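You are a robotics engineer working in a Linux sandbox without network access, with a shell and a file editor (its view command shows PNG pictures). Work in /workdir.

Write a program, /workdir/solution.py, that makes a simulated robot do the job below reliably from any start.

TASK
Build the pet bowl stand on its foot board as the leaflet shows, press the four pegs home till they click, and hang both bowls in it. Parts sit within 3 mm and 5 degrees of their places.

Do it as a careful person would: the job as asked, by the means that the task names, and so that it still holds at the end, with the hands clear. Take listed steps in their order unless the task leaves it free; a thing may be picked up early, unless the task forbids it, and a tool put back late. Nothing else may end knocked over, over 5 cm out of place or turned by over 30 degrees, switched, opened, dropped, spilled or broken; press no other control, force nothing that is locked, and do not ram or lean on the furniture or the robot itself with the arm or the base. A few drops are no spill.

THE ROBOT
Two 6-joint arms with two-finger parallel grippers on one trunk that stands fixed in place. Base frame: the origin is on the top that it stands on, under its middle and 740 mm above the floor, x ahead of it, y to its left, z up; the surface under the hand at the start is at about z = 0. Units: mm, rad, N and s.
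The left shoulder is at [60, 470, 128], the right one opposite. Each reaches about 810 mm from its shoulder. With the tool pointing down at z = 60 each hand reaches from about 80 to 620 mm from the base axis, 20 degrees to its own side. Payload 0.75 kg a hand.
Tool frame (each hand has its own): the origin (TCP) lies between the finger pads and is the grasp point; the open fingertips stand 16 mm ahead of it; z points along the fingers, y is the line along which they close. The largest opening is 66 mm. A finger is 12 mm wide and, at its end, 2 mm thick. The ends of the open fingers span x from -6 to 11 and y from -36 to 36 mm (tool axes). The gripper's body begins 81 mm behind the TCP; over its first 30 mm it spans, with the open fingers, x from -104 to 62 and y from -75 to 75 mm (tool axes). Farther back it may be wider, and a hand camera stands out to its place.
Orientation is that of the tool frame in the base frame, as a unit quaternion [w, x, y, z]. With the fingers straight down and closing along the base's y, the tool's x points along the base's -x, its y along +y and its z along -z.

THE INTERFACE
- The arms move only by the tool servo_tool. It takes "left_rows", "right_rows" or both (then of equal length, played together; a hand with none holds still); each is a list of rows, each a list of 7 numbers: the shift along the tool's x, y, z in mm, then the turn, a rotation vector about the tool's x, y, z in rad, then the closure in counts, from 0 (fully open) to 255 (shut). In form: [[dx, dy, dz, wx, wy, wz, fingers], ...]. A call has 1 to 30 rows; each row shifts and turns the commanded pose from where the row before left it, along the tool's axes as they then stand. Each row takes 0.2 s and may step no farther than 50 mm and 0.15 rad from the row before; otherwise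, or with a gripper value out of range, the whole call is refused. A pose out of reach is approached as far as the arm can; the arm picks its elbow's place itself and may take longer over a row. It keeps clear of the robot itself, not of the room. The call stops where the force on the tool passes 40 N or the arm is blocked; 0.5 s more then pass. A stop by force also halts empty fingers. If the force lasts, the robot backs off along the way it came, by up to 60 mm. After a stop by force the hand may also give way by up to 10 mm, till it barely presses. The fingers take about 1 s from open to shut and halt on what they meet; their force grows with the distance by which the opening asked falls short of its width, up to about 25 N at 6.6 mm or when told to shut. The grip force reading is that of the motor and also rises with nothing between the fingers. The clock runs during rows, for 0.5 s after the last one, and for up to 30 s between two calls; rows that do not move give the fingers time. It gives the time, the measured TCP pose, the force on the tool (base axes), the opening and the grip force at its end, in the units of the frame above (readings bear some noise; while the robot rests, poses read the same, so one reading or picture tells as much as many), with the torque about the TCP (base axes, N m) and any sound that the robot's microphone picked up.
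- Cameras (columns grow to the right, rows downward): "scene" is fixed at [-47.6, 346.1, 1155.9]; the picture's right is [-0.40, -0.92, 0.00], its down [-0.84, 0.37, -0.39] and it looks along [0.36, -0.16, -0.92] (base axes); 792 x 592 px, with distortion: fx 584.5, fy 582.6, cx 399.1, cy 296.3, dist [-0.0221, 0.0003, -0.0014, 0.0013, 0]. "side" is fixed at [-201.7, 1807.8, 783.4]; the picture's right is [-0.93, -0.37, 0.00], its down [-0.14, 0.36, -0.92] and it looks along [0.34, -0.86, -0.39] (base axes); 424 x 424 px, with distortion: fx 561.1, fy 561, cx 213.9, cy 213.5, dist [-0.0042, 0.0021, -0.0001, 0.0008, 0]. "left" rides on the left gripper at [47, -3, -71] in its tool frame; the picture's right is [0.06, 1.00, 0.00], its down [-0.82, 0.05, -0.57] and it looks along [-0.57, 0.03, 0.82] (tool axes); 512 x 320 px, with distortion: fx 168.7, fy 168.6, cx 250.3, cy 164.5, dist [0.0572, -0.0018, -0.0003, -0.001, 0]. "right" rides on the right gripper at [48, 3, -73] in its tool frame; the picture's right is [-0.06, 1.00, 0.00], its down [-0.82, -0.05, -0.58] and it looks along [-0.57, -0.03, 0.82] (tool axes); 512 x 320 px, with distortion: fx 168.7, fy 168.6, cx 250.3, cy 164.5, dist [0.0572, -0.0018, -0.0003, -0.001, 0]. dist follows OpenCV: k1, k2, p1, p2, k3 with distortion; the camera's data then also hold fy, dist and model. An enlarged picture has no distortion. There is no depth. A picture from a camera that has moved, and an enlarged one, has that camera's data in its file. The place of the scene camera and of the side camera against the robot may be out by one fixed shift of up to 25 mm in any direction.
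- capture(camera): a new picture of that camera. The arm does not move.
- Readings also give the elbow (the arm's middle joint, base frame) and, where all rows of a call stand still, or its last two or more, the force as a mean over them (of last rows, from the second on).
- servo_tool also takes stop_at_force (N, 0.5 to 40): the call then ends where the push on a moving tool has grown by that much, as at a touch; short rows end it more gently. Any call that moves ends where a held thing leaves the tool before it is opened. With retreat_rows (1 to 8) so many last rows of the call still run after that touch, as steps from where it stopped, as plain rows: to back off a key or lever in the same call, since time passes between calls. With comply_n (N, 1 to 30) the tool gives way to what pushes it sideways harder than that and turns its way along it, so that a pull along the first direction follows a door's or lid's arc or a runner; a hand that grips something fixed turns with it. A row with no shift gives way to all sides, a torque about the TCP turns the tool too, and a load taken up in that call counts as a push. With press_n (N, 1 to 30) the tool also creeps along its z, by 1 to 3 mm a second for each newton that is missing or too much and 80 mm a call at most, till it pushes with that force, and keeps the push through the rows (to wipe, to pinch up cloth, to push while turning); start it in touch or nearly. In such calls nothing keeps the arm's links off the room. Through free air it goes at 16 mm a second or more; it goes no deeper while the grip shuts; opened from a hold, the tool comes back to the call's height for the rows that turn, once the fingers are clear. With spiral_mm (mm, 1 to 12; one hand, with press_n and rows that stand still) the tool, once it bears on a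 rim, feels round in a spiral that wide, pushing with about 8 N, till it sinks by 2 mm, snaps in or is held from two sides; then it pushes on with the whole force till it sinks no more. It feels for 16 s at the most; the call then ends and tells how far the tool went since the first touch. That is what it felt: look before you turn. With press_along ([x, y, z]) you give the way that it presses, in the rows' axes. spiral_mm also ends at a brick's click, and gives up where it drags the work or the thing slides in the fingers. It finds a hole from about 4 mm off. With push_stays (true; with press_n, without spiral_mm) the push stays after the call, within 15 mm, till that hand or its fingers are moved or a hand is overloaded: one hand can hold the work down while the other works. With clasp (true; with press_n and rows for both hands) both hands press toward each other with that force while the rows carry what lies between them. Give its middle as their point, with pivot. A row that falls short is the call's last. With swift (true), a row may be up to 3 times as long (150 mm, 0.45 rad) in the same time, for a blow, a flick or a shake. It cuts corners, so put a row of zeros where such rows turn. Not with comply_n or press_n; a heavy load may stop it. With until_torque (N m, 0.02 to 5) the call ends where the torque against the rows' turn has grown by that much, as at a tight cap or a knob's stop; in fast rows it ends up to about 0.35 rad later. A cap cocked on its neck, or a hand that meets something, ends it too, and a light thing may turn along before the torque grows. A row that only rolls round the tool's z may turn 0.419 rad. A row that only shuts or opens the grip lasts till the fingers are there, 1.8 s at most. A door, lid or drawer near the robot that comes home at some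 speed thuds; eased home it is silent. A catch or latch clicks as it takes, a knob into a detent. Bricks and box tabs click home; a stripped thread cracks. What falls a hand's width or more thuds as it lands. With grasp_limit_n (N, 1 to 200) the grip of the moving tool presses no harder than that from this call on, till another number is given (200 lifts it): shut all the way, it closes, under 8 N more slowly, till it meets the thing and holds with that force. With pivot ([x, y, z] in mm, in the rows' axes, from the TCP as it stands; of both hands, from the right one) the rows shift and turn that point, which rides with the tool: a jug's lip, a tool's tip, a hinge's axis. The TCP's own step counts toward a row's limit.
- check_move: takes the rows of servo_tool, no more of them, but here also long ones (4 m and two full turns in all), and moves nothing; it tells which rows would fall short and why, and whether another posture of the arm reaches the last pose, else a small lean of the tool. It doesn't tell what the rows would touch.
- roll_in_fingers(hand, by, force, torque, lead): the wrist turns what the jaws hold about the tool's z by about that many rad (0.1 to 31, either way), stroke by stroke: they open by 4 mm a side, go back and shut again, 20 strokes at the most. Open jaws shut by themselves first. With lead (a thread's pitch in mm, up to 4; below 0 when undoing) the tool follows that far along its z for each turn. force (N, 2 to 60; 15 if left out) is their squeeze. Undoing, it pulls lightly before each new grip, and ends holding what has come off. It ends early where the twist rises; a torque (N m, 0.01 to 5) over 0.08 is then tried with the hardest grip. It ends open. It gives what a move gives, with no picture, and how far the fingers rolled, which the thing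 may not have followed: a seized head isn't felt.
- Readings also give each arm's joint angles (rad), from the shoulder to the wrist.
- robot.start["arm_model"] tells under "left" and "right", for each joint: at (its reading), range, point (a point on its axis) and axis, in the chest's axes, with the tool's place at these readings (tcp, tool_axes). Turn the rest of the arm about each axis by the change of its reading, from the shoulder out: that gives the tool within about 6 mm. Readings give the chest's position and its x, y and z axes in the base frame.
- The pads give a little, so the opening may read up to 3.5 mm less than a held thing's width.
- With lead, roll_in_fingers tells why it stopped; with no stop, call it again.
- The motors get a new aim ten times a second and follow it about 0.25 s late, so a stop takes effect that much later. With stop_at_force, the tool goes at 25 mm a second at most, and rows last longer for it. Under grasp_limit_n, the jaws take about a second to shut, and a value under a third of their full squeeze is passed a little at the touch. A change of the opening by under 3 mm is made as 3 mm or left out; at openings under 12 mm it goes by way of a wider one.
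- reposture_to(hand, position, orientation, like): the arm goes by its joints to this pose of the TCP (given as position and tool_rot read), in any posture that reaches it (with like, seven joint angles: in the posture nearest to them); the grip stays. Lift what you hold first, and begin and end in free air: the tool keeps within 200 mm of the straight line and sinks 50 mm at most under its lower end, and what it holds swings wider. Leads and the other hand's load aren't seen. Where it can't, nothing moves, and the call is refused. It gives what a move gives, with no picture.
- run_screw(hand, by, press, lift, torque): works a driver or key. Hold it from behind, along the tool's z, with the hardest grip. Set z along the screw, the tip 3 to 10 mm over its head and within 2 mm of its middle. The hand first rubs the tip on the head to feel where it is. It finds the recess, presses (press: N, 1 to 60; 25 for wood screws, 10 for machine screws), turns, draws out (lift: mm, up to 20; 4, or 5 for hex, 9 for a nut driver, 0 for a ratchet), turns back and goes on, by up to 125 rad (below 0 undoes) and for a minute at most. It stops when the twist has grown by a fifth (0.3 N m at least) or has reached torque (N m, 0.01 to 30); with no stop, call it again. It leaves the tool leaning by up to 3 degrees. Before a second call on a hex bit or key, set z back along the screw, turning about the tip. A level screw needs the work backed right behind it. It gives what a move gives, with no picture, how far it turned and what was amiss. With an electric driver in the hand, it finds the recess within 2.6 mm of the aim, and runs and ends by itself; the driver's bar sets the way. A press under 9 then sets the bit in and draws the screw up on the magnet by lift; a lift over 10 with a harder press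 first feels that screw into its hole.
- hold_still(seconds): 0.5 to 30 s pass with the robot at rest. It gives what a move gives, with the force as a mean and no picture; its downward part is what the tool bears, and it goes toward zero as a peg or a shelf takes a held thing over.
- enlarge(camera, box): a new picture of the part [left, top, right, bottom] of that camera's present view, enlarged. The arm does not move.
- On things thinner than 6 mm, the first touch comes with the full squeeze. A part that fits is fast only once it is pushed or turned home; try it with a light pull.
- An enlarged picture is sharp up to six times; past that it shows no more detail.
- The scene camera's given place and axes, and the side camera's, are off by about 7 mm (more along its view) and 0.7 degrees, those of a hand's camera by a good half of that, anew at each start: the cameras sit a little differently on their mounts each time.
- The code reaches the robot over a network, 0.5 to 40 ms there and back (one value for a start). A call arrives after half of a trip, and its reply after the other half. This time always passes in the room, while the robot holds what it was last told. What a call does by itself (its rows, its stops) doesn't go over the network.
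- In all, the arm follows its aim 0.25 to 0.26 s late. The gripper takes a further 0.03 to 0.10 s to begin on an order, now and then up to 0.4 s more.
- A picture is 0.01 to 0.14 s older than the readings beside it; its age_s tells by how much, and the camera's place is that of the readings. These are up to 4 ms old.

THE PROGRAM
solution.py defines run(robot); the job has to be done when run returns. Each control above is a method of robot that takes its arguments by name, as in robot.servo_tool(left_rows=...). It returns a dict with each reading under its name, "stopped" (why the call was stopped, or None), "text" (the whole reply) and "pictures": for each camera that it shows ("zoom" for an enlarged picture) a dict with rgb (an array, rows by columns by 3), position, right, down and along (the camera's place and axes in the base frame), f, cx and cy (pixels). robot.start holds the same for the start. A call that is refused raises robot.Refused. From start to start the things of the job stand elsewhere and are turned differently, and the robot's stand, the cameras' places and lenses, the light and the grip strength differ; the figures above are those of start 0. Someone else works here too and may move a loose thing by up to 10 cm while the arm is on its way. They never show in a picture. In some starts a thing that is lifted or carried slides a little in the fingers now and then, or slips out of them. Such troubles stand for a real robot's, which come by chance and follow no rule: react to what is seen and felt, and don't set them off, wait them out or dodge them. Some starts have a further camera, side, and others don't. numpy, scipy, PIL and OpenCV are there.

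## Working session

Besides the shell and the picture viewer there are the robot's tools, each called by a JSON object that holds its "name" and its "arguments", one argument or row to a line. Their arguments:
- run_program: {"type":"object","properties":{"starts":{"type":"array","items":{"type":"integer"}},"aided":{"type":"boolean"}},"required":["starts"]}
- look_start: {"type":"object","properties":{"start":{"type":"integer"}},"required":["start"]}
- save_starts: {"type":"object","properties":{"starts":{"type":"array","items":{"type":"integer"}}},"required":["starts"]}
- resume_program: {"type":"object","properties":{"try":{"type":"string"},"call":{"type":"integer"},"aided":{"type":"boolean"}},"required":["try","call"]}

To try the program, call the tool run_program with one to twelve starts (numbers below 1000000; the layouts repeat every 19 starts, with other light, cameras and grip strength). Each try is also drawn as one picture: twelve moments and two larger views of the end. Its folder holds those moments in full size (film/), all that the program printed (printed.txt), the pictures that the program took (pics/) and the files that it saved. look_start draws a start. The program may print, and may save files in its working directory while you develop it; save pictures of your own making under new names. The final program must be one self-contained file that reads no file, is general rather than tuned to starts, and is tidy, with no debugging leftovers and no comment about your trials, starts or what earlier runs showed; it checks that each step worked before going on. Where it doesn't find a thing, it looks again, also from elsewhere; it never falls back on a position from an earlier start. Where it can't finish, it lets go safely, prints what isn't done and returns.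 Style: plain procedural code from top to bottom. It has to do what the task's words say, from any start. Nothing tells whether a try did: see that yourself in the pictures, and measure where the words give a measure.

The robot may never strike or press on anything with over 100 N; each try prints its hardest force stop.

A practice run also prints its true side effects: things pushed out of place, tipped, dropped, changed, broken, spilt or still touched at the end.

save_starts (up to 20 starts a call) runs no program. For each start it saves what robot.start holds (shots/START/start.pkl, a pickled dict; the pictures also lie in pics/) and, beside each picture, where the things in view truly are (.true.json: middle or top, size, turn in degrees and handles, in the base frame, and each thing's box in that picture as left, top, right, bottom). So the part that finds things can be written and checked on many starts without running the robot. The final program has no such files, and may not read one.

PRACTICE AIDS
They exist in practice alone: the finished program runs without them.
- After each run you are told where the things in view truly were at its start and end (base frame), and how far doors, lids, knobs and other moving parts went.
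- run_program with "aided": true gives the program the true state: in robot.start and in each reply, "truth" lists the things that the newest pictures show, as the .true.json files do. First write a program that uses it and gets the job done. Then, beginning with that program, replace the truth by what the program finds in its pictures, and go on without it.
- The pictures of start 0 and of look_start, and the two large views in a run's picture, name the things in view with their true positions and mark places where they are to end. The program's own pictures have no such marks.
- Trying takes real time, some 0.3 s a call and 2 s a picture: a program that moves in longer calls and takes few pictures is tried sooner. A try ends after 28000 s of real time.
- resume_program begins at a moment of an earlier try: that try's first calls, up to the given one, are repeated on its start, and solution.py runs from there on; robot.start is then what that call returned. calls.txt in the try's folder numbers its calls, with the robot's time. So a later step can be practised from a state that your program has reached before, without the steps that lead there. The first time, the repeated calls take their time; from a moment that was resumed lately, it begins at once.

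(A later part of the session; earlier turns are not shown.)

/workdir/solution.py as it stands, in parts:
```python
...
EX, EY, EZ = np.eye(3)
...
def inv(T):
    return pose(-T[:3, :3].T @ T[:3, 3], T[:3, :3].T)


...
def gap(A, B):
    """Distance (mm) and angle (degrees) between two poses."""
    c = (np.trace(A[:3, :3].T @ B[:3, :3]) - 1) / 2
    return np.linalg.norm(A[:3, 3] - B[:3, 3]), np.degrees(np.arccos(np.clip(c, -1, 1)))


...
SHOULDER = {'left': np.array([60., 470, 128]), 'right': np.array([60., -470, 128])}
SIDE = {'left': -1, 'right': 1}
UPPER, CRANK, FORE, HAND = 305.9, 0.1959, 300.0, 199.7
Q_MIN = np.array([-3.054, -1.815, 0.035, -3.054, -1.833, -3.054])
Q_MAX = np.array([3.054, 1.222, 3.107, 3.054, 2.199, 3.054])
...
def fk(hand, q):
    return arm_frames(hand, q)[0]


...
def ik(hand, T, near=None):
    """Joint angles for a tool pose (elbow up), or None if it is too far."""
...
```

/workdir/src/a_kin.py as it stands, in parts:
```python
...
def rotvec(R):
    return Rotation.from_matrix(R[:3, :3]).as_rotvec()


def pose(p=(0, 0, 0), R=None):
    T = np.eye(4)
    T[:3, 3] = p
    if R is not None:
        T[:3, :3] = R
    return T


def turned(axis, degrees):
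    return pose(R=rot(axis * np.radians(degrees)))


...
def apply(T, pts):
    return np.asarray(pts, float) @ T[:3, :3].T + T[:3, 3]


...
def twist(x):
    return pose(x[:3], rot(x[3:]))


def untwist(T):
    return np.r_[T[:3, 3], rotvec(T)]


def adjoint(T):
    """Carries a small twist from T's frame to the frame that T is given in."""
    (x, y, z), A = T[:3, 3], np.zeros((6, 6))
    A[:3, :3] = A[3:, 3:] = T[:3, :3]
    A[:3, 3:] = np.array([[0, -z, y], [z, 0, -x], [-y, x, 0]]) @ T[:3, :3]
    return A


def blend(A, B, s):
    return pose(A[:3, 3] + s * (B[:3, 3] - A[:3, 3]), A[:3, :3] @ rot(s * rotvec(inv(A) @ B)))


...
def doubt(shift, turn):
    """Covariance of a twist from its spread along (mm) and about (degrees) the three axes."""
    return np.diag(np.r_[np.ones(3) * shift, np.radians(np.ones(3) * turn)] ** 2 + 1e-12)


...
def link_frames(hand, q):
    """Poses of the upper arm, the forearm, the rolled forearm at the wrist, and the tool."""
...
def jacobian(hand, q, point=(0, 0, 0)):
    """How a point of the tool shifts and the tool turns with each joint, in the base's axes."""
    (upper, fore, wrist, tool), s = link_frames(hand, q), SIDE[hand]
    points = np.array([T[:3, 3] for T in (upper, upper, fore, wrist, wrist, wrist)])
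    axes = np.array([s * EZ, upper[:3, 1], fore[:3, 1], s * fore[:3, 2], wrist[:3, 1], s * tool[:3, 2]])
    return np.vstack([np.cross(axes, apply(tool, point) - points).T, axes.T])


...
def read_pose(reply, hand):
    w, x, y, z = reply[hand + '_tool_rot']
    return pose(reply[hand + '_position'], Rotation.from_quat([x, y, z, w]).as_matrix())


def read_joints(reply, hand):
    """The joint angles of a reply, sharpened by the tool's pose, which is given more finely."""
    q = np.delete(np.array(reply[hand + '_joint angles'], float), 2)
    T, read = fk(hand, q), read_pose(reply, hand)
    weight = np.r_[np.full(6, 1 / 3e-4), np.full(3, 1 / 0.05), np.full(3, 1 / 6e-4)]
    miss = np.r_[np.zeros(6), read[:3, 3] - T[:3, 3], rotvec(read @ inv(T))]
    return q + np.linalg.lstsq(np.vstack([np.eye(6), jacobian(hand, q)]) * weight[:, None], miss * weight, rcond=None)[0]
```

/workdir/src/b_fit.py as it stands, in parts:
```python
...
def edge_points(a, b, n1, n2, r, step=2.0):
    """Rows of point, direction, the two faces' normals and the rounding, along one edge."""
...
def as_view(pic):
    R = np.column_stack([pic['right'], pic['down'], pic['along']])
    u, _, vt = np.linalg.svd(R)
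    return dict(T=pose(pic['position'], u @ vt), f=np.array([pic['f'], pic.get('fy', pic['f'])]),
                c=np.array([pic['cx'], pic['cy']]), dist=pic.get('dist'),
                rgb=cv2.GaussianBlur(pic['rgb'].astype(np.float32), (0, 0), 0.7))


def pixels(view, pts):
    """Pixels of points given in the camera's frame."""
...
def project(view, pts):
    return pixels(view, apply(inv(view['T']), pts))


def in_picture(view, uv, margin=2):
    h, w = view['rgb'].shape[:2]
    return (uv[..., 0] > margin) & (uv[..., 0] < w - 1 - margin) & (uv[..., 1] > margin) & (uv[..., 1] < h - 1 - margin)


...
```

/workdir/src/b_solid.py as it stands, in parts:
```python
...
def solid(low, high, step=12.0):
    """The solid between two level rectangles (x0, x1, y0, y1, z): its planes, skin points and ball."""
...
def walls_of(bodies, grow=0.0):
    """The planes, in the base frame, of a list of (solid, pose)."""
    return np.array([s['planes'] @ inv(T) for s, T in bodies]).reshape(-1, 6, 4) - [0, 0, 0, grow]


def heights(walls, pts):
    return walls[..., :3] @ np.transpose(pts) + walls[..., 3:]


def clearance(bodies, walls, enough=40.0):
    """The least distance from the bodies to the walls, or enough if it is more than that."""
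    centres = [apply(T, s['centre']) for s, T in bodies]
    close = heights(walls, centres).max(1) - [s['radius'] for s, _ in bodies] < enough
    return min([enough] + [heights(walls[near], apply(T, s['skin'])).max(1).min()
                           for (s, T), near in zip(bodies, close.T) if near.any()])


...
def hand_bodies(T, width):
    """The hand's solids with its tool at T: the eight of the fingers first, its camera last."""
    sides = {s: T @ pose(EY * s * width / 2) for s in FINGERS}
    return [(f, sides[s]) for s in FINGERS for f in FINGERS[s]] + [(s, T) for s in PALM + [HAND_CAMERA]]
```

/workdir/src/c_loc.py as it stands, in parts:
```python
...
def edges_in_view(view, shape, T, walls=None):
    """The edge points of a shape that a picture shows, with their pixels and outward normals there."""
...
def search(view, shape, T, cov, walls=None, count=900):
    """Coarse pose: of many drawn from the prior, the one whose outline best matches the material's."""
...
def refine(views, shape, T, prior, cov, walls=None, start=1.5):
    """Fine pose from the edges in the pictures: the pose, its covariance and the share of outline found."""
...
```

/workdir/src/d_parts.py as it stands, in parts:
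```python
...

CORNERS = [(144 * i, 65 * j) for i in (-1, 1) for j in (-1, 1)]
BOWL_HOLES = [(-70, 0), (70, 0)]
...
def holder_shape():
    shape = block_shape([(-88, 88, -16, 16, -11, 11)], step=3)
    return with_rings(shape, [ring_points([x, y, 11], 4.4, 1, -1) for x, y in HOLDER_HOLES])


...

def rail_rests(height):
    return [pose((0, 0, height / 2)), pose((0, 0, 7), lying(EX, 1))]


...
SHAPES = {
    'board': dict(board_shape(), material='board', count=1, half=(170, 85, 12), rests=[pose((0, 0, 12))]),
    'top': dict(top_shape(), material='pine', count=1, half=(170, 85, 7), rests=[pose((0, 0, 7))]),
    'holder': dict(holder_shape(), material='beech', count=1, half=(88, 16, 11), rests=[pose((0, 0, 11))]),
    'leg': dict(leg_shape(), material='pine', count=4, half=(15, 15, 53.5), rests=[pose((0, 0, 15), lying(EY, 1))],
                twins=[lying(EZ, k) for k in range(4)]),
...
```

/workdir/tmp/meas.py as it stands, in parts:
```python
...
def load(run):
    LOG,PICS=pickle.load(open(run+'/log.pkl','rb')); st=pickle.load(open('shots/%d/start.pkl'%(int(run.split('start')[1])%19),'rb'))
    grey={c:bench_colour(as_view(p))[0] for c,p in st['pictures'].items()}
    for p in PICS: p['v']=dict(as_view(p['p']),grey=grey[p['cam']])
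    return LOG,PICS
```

View /workdir/tmp/a.png

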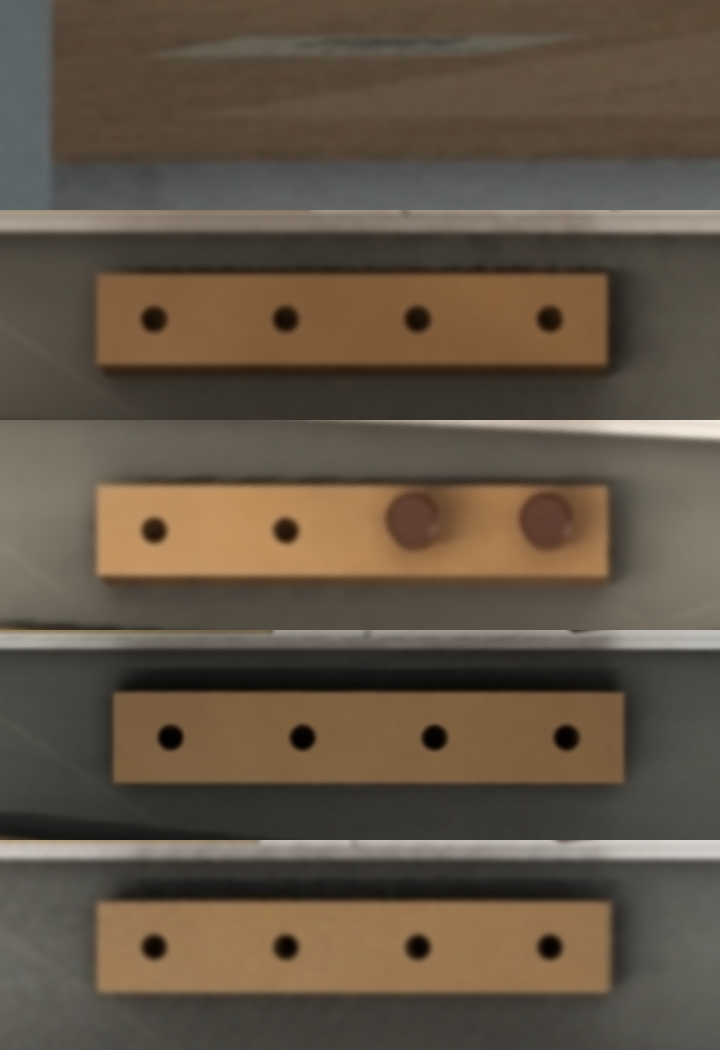

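View /workdir/tmp/b.png

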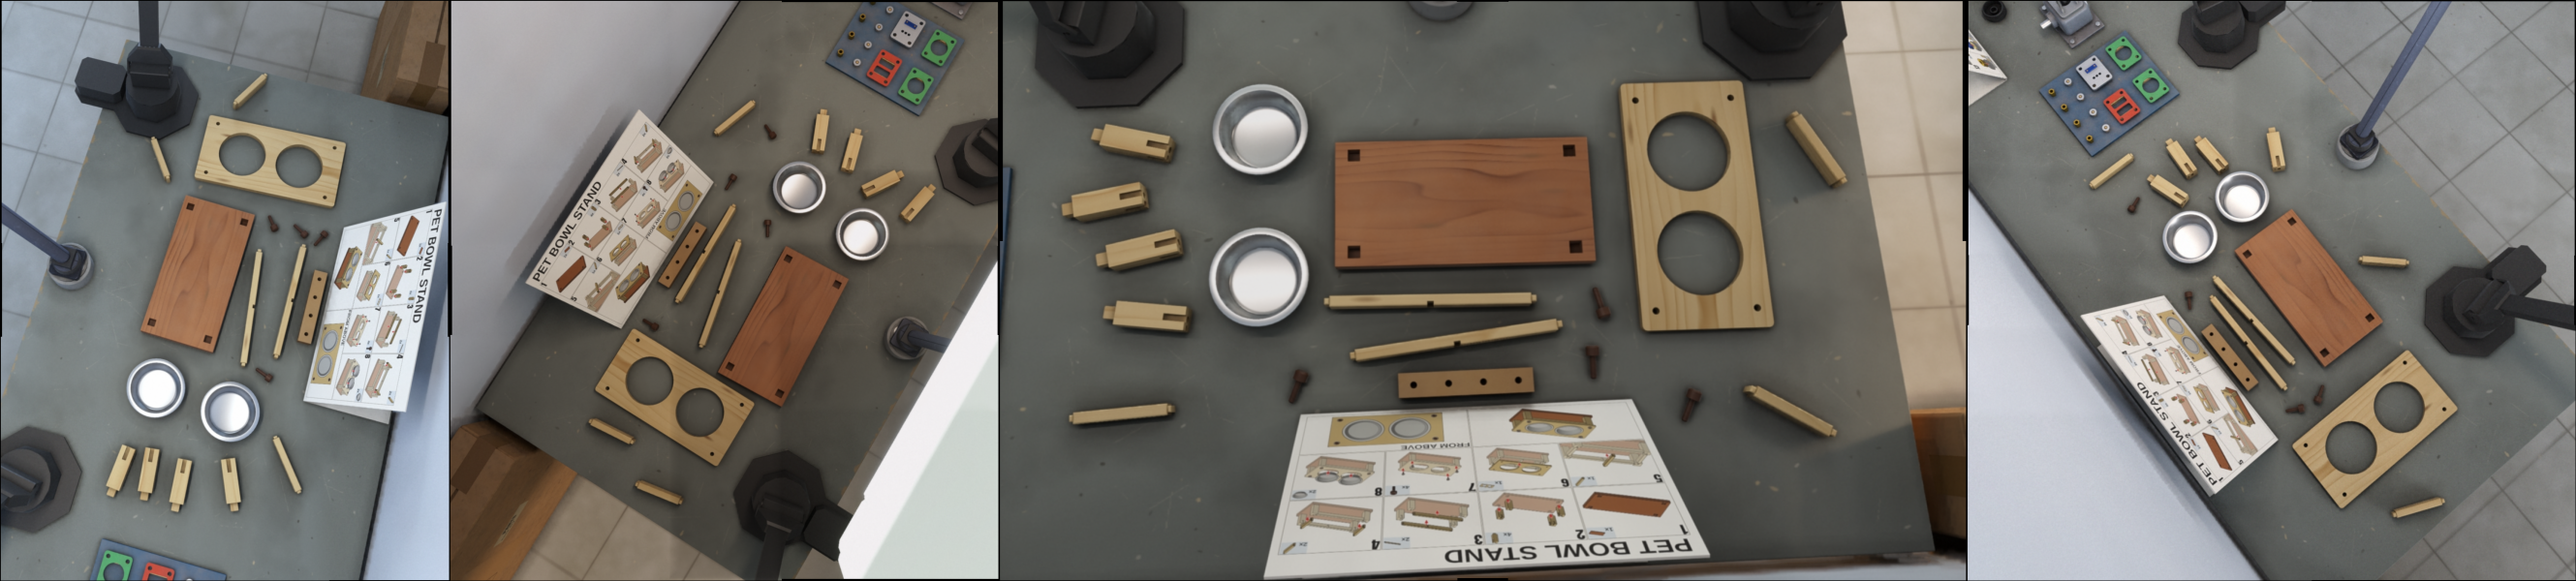

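```bash
cd /workdir && python3 - <<'E'
s=open('src/d_parts.py').read()
s=s.replace("(144 * i, 65 * j)","(145 * i, 66 * j)").replace("(-88, 88, -16, 16, -11, 11)","(-85, 85, -15, 15, -10, 10)").replace("[x, y, 11], 4.4","[x, y, 10], 4.4").replace("half=(88, 16, 11), rests=[pose((0, 0, 11))]","half=(85, 15, 10), rests=[pose((0, 0, 10))]")
s=s.replace("def rail_rests","""def finger_shape(width):
    \"\"\"The outline of the two fingers as their hand's camera sees it, in the tool's frame.\"\"\"
    wires = [((18.2, 22.8, -30), (9.4, 1.3, 16.1)), ((9.4, 0, 16.1), (-0.7, 0, 16.3)), ((-0.7, 0, 16.3), (-22.9, 6.3, -45))]
    rows = []
    for side in (1, -1):
        for wire in np.add(wires, [0, width / 2, 0]) * [1, side, 1]:
            rows += edge_points(*wire[::side], np.zeros(3), np.zeros(3), 0.0, 1.5)[1:-1]
    return dict(edges=np.array(rows), boxes=[], holes=[], rods=[], material='finger', half=(15, 40, 20))


def rail_rests""")
s+='''

def hull_solids(kind):
    x, y, z = SHAPES[kind]['half']
    if kind == 'bowl':
        return [(solid((-47, 47, -21, 21, -z), (-61, 61, -26, 26, z)), turned(EZ, 45 * k)) for k in range(4)]
    if kind == 'peg':
        return [(box(-8.5, 8.5, -8.5, 8.5, 7, z, 6), np.eye(4)), (box(-4, 4, -4, 4, -z, 7, 6), np.eye(4))]
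    if kind == 'leg':
        return [(box(-x, x, -y, y, -36.7, z), np.eye(4)), (box(-8, 8, -8, 8, -z, -36.7), np.eye(4))]
    return [(box(-x, x, -y, y, -z, z), np.eye(4))]


HULLS = {kind: hull_solids(kind) for kind in SHAPES}
'''
open('src/d_parts.py','w').write(s)
E
cat > src/f_belief.py <<'E'


# ---------------------------------------------------------------- where everything is: one Kalman filter over a tree of frames

state = {}
things = {}
arms = {}
WOBBLE, JITTER = doubt(0.7, 0.2), doubt(0.1, 0.03)
FIT_NOISE = doubt(0.15, 0.1)


def hang(name, parent, T, cov, **more):
    """Enters a frame afresh, with its pose relative to its parent (None is the room)."""
    if name not in things:
        n = len(state['cov'])
        state['cov'] = np.pad(state['cov'], (0, 6))
        things[name] = dict(at=slice(n, n + 6), gain=np.eye(6))
    things[name].update(parent=parent, T=T, **more)
    at = things[name]['at']
    state['cov'][at], state['cov'][:, at] = 0, 0
    state['cov'][at, at] = cov


def loosen(name, cov):
    at = things[name]['at']
    state['cov'][at, at] += cov


def locate(name):
    return np.eye(4) if name is None else locate(things[name]['parent']) @ things[name]['T']


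def sensitivity(name):
    """How the filter's errors move a frame, in its own axes."""
    if name is None:
        return np.zeros((6, len(state['cov'])))
    thing = things[name]
    J = adjoint(inv(thing['T'])) @ sensitivity(thing['parent'])
    J[:, thing['at']] += thing['gain']
    return J


def relative(name, frame):
    """The pose of one frame in another, its sensitivity and its covariance."""
    T = inv(locate(frame)) @ locate(name)
    H = sensitivity(name) - adjoint(inv(T)) @ sensitivity(frame)
    return T, H, H @ state['cov'] @ H.T


def rehang(name, parent, cov):
    """Lets a frame ride with another parent from now on, keeping what is known of it."""
    T, H, _ = relative(name, parent)
    P, at = state['cov'], things[name]['at']
    P[at] = H @ P
    P[:, at] = P @ H.T
    things[name].update(parent=parent, T=T)
    loosen(name, cov)


def correct(H, info, pull):
    """The filter's update for a measurement given by its information matrix and vector."""
    P = state['cov']
    K = P @ H.T @ np.linalg.inv(np.eye(6) + info @ H @ P @ H.T)
    P = P - K @ info @ H @ P
    state['cov'], change = (P + P.T) / 2, K @ pull
    for thing in things.values():
        thing['T'] = thing['T'] @ twist(thing['gain'] @ change[thing['at']])
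    for hand, arm in arms.items():
        arm['offsets'] = arm['offsets'] + change[things[hand + ' arm']['at']]


def expect(name, frame, T, cov):
    """Tells the filter about where a frame must be in another."""
    now, H, _ = relative(name, frame)
    info = np.linalg.inv(cov)
    correct(H, info, info @ untwist(inv(now) @ T))


def note_joints(hand, q):
    """Takes in a joint reading. What the arm's model misses changes as the arm travels."""
    arm, node, tool = arms[hand], things[hand + ' arm'], things[hand]
    T = fk(hand, q + arm['offsets'])
    far, angle = gap(T, node['T'])
    keep = np.exp(-far / 400 - angle / 80)
    arm['q'], node['T'] = q, T
    node['gain'] = np.kron(np.eye(2), T[:3, :3].T) @ jacobian(hand, q + arm['offsets'])
    tool['T'] = twist(keep * untwist(tool['T']))
    state['cov'][tool['at']] *= keep
    state['cov'][:, tool['at']] *= keep
    loosen(hand, (1 - keep ** 2) * WOBBLE + min(1.0, far + 3 * angle) * JITTER)


def parts(*kinds):
    return [name for name, thing in things.items() if 'kind' in thing and (not kinds or thing['kind'] in kinds)]


def kind_of(name):
    return things[name]['kind']


def held(hand):
    return next((name for name in parts() if things[name]['parent'] == hand), None)


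def joints(hand):
    return arms[hand]['q'] + arms[hand]['offsets']


def part_bodies(name, T=None):
    T = locate(name) if T is None else T
    return [(s, T @ U) for s, U in HULLS[kind_of(name)]]


def arm_bodies(hand, q=None, width=None, load=None):
    """The solids of an arm and of its load, given as (part, pose in the tool's frame)."""
    base = things[hand + ' base']['T']
    upper, fore, _, tool = (base @ T for T in link_frames(hand, joints(hand) if q is None else q))
    tool = tool @ things[hand]['T']
    bodies = [(UPPER_ARM, upper), (FOREARM, fore)] + hand_bodies(tool, arms[hand]['width'] if width is None else width)
    return (part_bodies(load[0], tool @ load[1]) if load else []) + bodies


def room_bodies(skip=()):
    """Everything but the arms and the parts named."""
    fixed = [(s, things[hand + ' base']['T'] @ pose(SHOULDER[hand])) for hand in SIDE for s in PEDESTAL]
    loose = [body for name in parts() if name not in skip and not things[name]['lost'] for body in part_bodies(name)]
    return [(BENCH_TOP, np.eye(4)), (POST, np.eye(4))] + fixed + state['fixtures'] + loose


# ---------------------------------------------------------------- looking

def take_picture(camera, points=None, most=6.0):
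    """A picture, enlarged so far that it just shows the points."""
    robot, lens, frame = state['robot'], state['lens'][camera], camera + ' camera'
    size, zoom = np.array(lens['rgb'].shape[1::-1]), 1.0
    if points is not None:
        uv = project(dict(lens, T=locate(frame)), points).clip(0, size)
        zoom = min(most, (size / (np.ptp(uv, axis=0) + 6)).min())
    if zoom > 1.15:
        corner = ((uv.min(0) + uv.max(0) - size / zoom) / 2).clip(0, size - size / zoom)
        picture = robot.enlarge(camera=camera, box=[int(v) for v in np.r_[corner, corner + size / zoom]])['pictures']['zoom']
    else:
        picture = robot.capture(camera=camera)['pictures'][camera]
    view = as_view(picture)
    if camera in SIDE:
        q = ik(camera, view['T'] @ inv(arms[camera]['mount']), arms[camera]['q'])
        if q is not None and np.abs(q - arms[camera]['q']).max() < 0.03:
            note_joints(camera, q)
    return dict(view, T=locate(frame), frame=frame, grey=lens['grey'])


def screens(view, name):
    """The walls that may stand between a picture's camera and a part."""
    walls = [walls_of(room_bodies([name])[1:], -0.3)]
    for hand in SIDE:
        own, bodies = view['frame'] == hand + ' camera', arm_bodies(hand)
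        margin = 0.7 if own else 0.7 + 2 * np.sqrt(np.diag(relative(hand, view['frame'])[2])[:3].max())
        walls.append(walls_of(bodies[:-1] if own else bodies, min(margin, 6)))
    walls, reach = np.concatenate(walls), np.linalg.norm(SHAPES[kind_of(name)]['half']) + 25
    h = heights(walls, [view['T'][:3, 3], locate(name)[:3, 3]])
    return walls[~((h[..., 0] > 0) & (h[..., 1] > reach)).any(1) & (h[..., 0].max(1) > 0)]


def observe(view, name, shape=None, least=0.6):
    """Matches a part's edges in a picture and corrects the filter: True or False, None if it hardly shows."""
    view['T'], T = locate(view['frame']), locate(name)
    shape, walls = (shape, None) if shape else (SHAPES[kind_of(name)], screens(view, name))
    P, N, outline, _, _, scale = edges_in_view(view, shape, T, walls)
    if outline.sum() < 12 or scale[outline].sum() < 25:
        return None
    _, H, cov = relative(name, view['frame'])
    prior = 2 * cov + doubt(0.4, 0.2)
    across = np.c_[N, np.cross(P, N)]
    U, unsure = T, np.sqrt(((across @ prior) * across).sum(1).mean())
    if unsure > 1.6:
        U = search(view, shape, T, prior, walls, 900 if unsure > 6 else 300)[0]
    U, post, share = refine([view], shape, U, T, prior, walls, min(1.5, 1.2 * unsure))
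    shift = untwist(inv(T) @ U)
    if share < least or shift @ np.linalg.solve(prior, shift) > 30:
        return False
    info = np.linalg.inv(post) - np.linalg.inv(prior)
    soften = np.linalg.inv(np.eye(6) + info @ FIT_NOISE)
    correct(H, soften @ info, soften @ np.linalg.solve(post, shift))
    return True


def look(camera, names, points=None, most=6.0):
    """Takes a picture and observes these parts in it, in their order."""
    view = take_picture(camera, points, most)
    return {name: observe(view, name) for name in names if not things[name]['lost']}


def nearby(camera, count=4):
    """The parts that look largest from a camera."""
    view = dict(state['lens'][camera], T=locate(camera + ' camera'))
    seen = {name: apply(inv(view['T']), locate(name)[:3, 3]) for name in parts() if not things[name]['lost']}
    size = {name: max(SHAPES[kind_of(name)]['half']) / np.linalg.norm(p) for name, p in seen.items()
            if p[2] > 30 and in_picture(view, pixels(view, p), -40)}
    return sorted(size, key=size.get, reverse=True)[:count]


def corners_of(name, grow=0.0):
    return apply(locate(name), (np.array(list(np.ndindex(2, 2, 2))) * 2 - 1) * np.add(SHAPES[kind_of(name)]['half'], grow))
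E
cat > src/g_move.py <<'E'


# ---------------------------------------------------------------- moving joints that stick

STIFFNESS = np.array([43., 265, 227, 10.4, 37, 10.4])
LAG_MEAN = np.array([[0, 0, 2.5, 0], [0, -20, 9, 6], [-2.5, 0, 7.5, 0], [0, 0, 2.5, 0], [0, 0, 3, 0], [0, 0, 2.5, 0]]) * 1e-3
LAG_SPREAD = np.array([[2, 0, 2, 0], [6, 6, 4, 4], [4, 3, 3, 2], [3, 0, 2, 0], [3, 0, 2, 0], [3, 0, 2, 0]]) * 1e-3
LAG_DRIFT = np.array([1, 3, 2.5, 2, 2.5, 1.5]) * 1e-3
RESTING = np.array([-0.5, -0.7, 2.05, 0, 1.6, 0])
PARKED = np.array([-1.75, 0.45, 1.05, 0, 1.64, 0])


def lag_terms(q, ways):
    """A joint trails its command by a sag and, the way it moves, by friction; both grow with the reach."""
    fore = FORE * np.sin(q[1] + q[2])
    reach = np.array([0, (UPPER * np.sin(q[1] + CRANK) + fore) / 400, fore / 300, 0, 0, 0])
    return np.column_stack([np.ones(6), reach, ways, ways * reach])


def lag(hand, q, ways):
    return (lag_terms(q, ways) * arms[hand]['lag']).sum(1)


def learn_lag(hand, aim, ways, travel):
    arm = arms[hand]
    terms, miss = lag_terms(arm['q'], ways), aim - arm['q'] - lag(hand, arm['q'], ways)
    for j, (h, P) in enumerate(zip(terms, arm['lag cov'])):
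        P[0, 0] += LAG_DRIFT[j] ** 2 * min(1.0, 0.03 + travel / 150)
        if ways[j]:
            gain = P @ h / (h @ P @ h + 2e-3 ** 2)
            arm['lag'][j] += gain * np.clip(miss[j], -0.012, 0.012)
            P -= np.outer(gain, h @ P)


def note_reply(reply):
    state['reply'] = reply
    for hand, arm in arms.items():
        note_joints(hand, read_joints(reply, hand))
        arm['width'] = reply[hand + '_gripper_width']


def play(aims, **options):
    """Commands each hand through its list of joint angles; tells why the call stopped, if it did."""
    poses = {hand: [arms[hand]['aim']] + [fk(hand, q) for q in qs] for hand, qs in aims.items()}
    rows = {hand: [] for hand in aims}
    for i in range(max(map(len, aims.values()))):
        ends = {hand: (P[min(i, len(P) - 1)], P[min(i + 1, len(P) - 1)]) for hand, P in poses.items()}
        n = 1 + int(max(np.max(np.divide(gap(A, B), (49, 8.4))) for A, B in ends.values()))
        for hand, (A, B) in ends.items():
            for k in range(n):
                step = untwist(inv(blend(A, B, k / n)) @ blend(A, B, (k + 1) / n))
                rows[hand].append([float(v) for v in step] + [arms[hand]['closure']])
    for first in range(0, max(map(len, rows.values())), 30):
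        reply = state['robot'].servo_tool(**{hand + '_rows': r[first:first + 30] for hand, r in rows.items()}, **options)
        note_reply(reply)
        if reply['stopped']:
            for hand in aims:
                arms[hand].update(aim=read_pose(reply, hand), adrift=True)
            return reply['stopped']
    for hand, P in poses.items():
        arms[hand]['aim'] = P[-1]
    return None


def reset_command(hand):
    """In free air, makes the arm's commanded pose known again."""
    arm = arms[hand]
    q = arm['q'] + lag(hand, arm['q'], np.zeros(6))
    T = fk(hand, q)
    x, y, z, w = Rotation.from_matrix(T[:3, :3]).as_quat()
    try:
        note_reply(state['robot'].reposture_to(hand=hand, position=T[:3, 3].tolist(), orientation=[float(v) for v in (w, x, y, z)],
                                               like=np.insert(q, 2, 0).tolist()))
        arm.update(aim=T, adrift=False)
    except state['robot'].Refused:
        arm['lag cov'][:, 0, 0] += 0.01 ** 2


def paced(hand, path, pace):
    """Commands for a path of true joint angles, eased in and out, and the way each joint ends up moving."""
    path = np.array([joints(hand)] + list(path)) - arms[hand]['offsets']
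    poses = [fk(hand, q) for q in path]
    along = np.r_[0, np.cumsum([np.max(np.divide(gap(A, B), (46, 7.8))) + 1e-9 for A, B in zip(poses, poses[1:])])]
    n = int(np.ceil(along[-1] / pace + 1.2))
    speed = np.minimum(1, np.minimum((np.arange(n) + 1) / 1.7, (n - np.arange(n)) / 2.7))
    qs = np.column_stack([np.interp(np.r_[0, np.cumsum(speed)] / speed.sum(), along / along[-1], column) for column in path.T])
    ways = np.sign(np.diff(qs, axis=0)) * (np.abs(np.diff(qs, axis=0)) > 3e-4)
    aims = [q + lag(hand, q, way) for q, way in zip(qs[1:], ways)]
    return aims + aims[-1:], ways[-1] * (np.abs(qs[-1] - qs[max(0, n - 3)]) > 0.008)


def follow(paths, pace=1.0, free=True, **options):
    """Moves each hand along its path; only in free air does this teach the lags."""
    plans = {hand: paced(hand, path, pace) for hand, path in paths.items()}
    before = {hand: locate(hand) for hand in paths}
    stopped = play({hand: aims for hand, (aims, _) in plans.items()}, **options)
    for hand, (aims, ways) in plans.items():
        if free and not stopped:
            learn_lag(hand, aims[-1], ways, gap(before[hand], locate(hand))[0])
    return stopped


def flange_goal(hand, T):
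    return inv(things[hand + ' base']['T']) @ T @ inv(things[hand]['T'])


def solve(hand, T, near=None, margin=0.12):
    """True joint angles for a tool pose, well within the limits and away from the singular postures."""
    q = ik(hand, flange_goal(hand, T), near)
    if q is None or (q < Q_MIN + margin).any() or (q > Q_MAX - margin).any() or q[2] < 0.3 + 1.5 * margin or q[4] < 2.5 * margin:
        return None
    return q


def straight(hand, q, A, B, margin=0.12):
    """The joint path that takes the tool in a line from A, where the arm is at q, to B."""
    path, n = [], 1 + int(np.max(np.divide(gap(A, B), (15, 5))))
    for i in range(n):
        last, q = q, solve(hand, blend(A, B, (i + 1) / n), q, margin)
        if q is None or np.abs(q - last).max() > 0.4:
            return None
        path.append(q)
    return path


def slide(hand, T, pace=0.5, **options):
    """Moves the tool in a line to T; tells what went wrong, if anything."""
    path = straight(hand, joints(hand), locate(hand), T, 0.03)
    return follow({hand: path}, pace, **options) if path else 'out of reach'


def shortfall(hand, T, point):
    now = locate(hand)
    return np.r_[apply(T, point) - apply(now, point), rotvec(T @ inv(now))]


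def settle(hand, T, point, within, tries=5):
    """Nudges the joints till a point of the tool is where T puts it, to within (level mm, height mm, tilt and turn in degrees)."""
    arm, boost = arms[hand], np.zeros(6)
    limit = np.r_[within[0], within[0], within[1], np.radians([within[2], within[2], within[3]])]
    for attempt in range(tries + 1):
        miss = shortfall(hand, T, point)
        good = np.abs(miss) < limit
        if good.all() or attempt == tries:
            return good.all()
        J, q = jacobian(hand, joints(hand), point), arm['q']
        step = np.zeros(6)
        if not good[3:].all():
            step = np.linalg.solve(J, miss)
            step[3:] *= np.abs(step[3:]) > 0.5 * limit[3:].min()
        if good[2]:
            miss[2] = 0
        step[:3] = np.linalg.solve(J[:3, :3], miss[:3] - J[:3, 3:] @ step[3:])
        step[:3] *= np.abs(step[:3]) * np.linalg.norm(J[:3, :3] / limit[:3, None], axis=0) > 0.4
        step *= min(1.0, 0.06 / np.abs(step).max(initial=1e-9))
        ways = np.sign(step)
        aim = q + step + lag(hand, q, ways) + ways * np.maximum(boost * ways, 0)
        if play({hand: [aim, aim]}):
            return False
        moved = (arm['q'] - q) * ways > 0.001
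        boost = np.where(moved, 0, ways * (np.maximum(boost * ways, 0) + 0.0015))
        learn_lag(hand, aim, ways * moved, 0)


def set_fingers(hand, width):
    arms[hand]['closure'] = int(np.clip(round((66 - width) / 0.2588), 0, 255))


def grip(hand, width):
    """Opens or shuts the fingers with the arm at rest, and tells the opening they come to."""
    set_fingers(hand, width)
    note_reply(state['robot'].servo_tool(**{hand + '_rows': [[0, 0, 0, 0, 0, 0, arms[hand]['closure']]]}))
    return arms[hand]['width']


# ---------------------------------------------------------------- finding a free way

def load_of(hand):
    return (held(hand), things[held(hand)]['T']) if held(hand) else None


def obstacles(hand, skip=()):
    return walls_of(room_bodies([held(hand), *skip]) + arm_bodies(OTHER[hand]))


def room_at(hand, q, walls, width=None, load=None, enough=40.0):
    """The clearance of an arm at q; its upper arm, which starts at its own pedestal, is left out."""
    return clearance([b for b in arm_bodies(hand, q, width, load) if b[0] is not UPPER_ARM], walls, enough)


def route(hand, goal, start=None, skip=()):
    """A joint path to the goal that keeps clear of everything: the direct one, or one arched over it."""
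    start = joints(hand) if start is None else start
    walls, load = obstacles(hand, skip), load_of(hand)
    width = max(arms[hand]['width'], 0 if load else 66 - 0.2588 * arms[hand]['closure'])
    ends = [room_at(hand, q, walls, width, load) for q in (start, goal)]
    tips = [fk(hand, q)[:3, 3] for q in (start, goal)]
    n = 8 + int(np.abs((goal - start) * [500, 500, 400, 200, 200, 120]).max() / 20)
    s, rng = np.linspace(0, 1, n + 1)[1:, None], np.random.default_rng(1)
    arch = np.minimum(1, np.minimum(s, 1 - s) / 0.3)
    arch = arch * (2 - arch)
    bulges = [np.array([0, -a, -b, 0, 0, 0]) for a, b in ((0, 0), (0.08, 0.05), (0.16, 0.1), (0.3, 0.1), (0.3, -0.15), (0.45, 0.2), (0.6, -0.1))]
    bulges += list(rng.normal([0, -0.35, 0, 0, 0, 0], [0.3, 0.25, 0.3, 0.3, 0.3, 0.3], (40, 6)))
    for wanted in (25, 12):
        for i, bulge in enumerate(bulges):
            share = s if i == 0 else s * s * (3 - 2 * s)
            path = start + share * (goal - start) + arch * bulge
            if (path < Q_MIN + 0.08).any() or (path > Q_MAX - 0.08).any() or path[:, 2].min() < 0.35 or path[:, 4].min() < min(0.25, start[4]):
                continue
            for q in path[rng.permutation(n)]:
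                tip = fk(hand, q)[:3, 3]
                need = min([wanted] + [end - 2 + 0.15 * np.linalg.norm(tip - p) for end, p in zip(ends, tips)])
                if room_at(hand, q, walls, width, load, need + 1) < need:
                    break
            else:
                return list(path)
    return None


def travel(hand, goal, skip=()):
    """Takes an arm through free air to true joint angles; tells what went wrong, if anything."""
    if arms[hand]['adrift'] and room_at(hand, joints(hand), obstacles(hand), None, load_of(hand)) > 15:
        reset_command(hand)
    if np.abs(goal - joints(hand)).max() < 0.02:
        return None
    path = route(hand, goal, skip=skip)
    return follow({hand: path}) if path else 'no free way'


def withdraw(posture, hands=tuple(SIDE)):
    """Takes the arms, together if that is safe, to a posture out of the way."""
    hands = [hand for hand in hands if np.abs(posture - joints(hand)).max() > 0.15]
    paths = {hand: route(hand, posture) for hand in hands if not arms[hand]['adrift']}
    if len(paths) == 2 and all(paths.values()) and all(min(SIDE[h] * -fk(h, q)[1, 3] for q in paths[h]) > 120 for h in SIDE):
        follow(paths)
    for hand in hands + hands[:1]:
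        if np.abs(posture - joints(hand)).max() > 0.15:
            travel(hand, posture)
E
```

```text
(no output)
```

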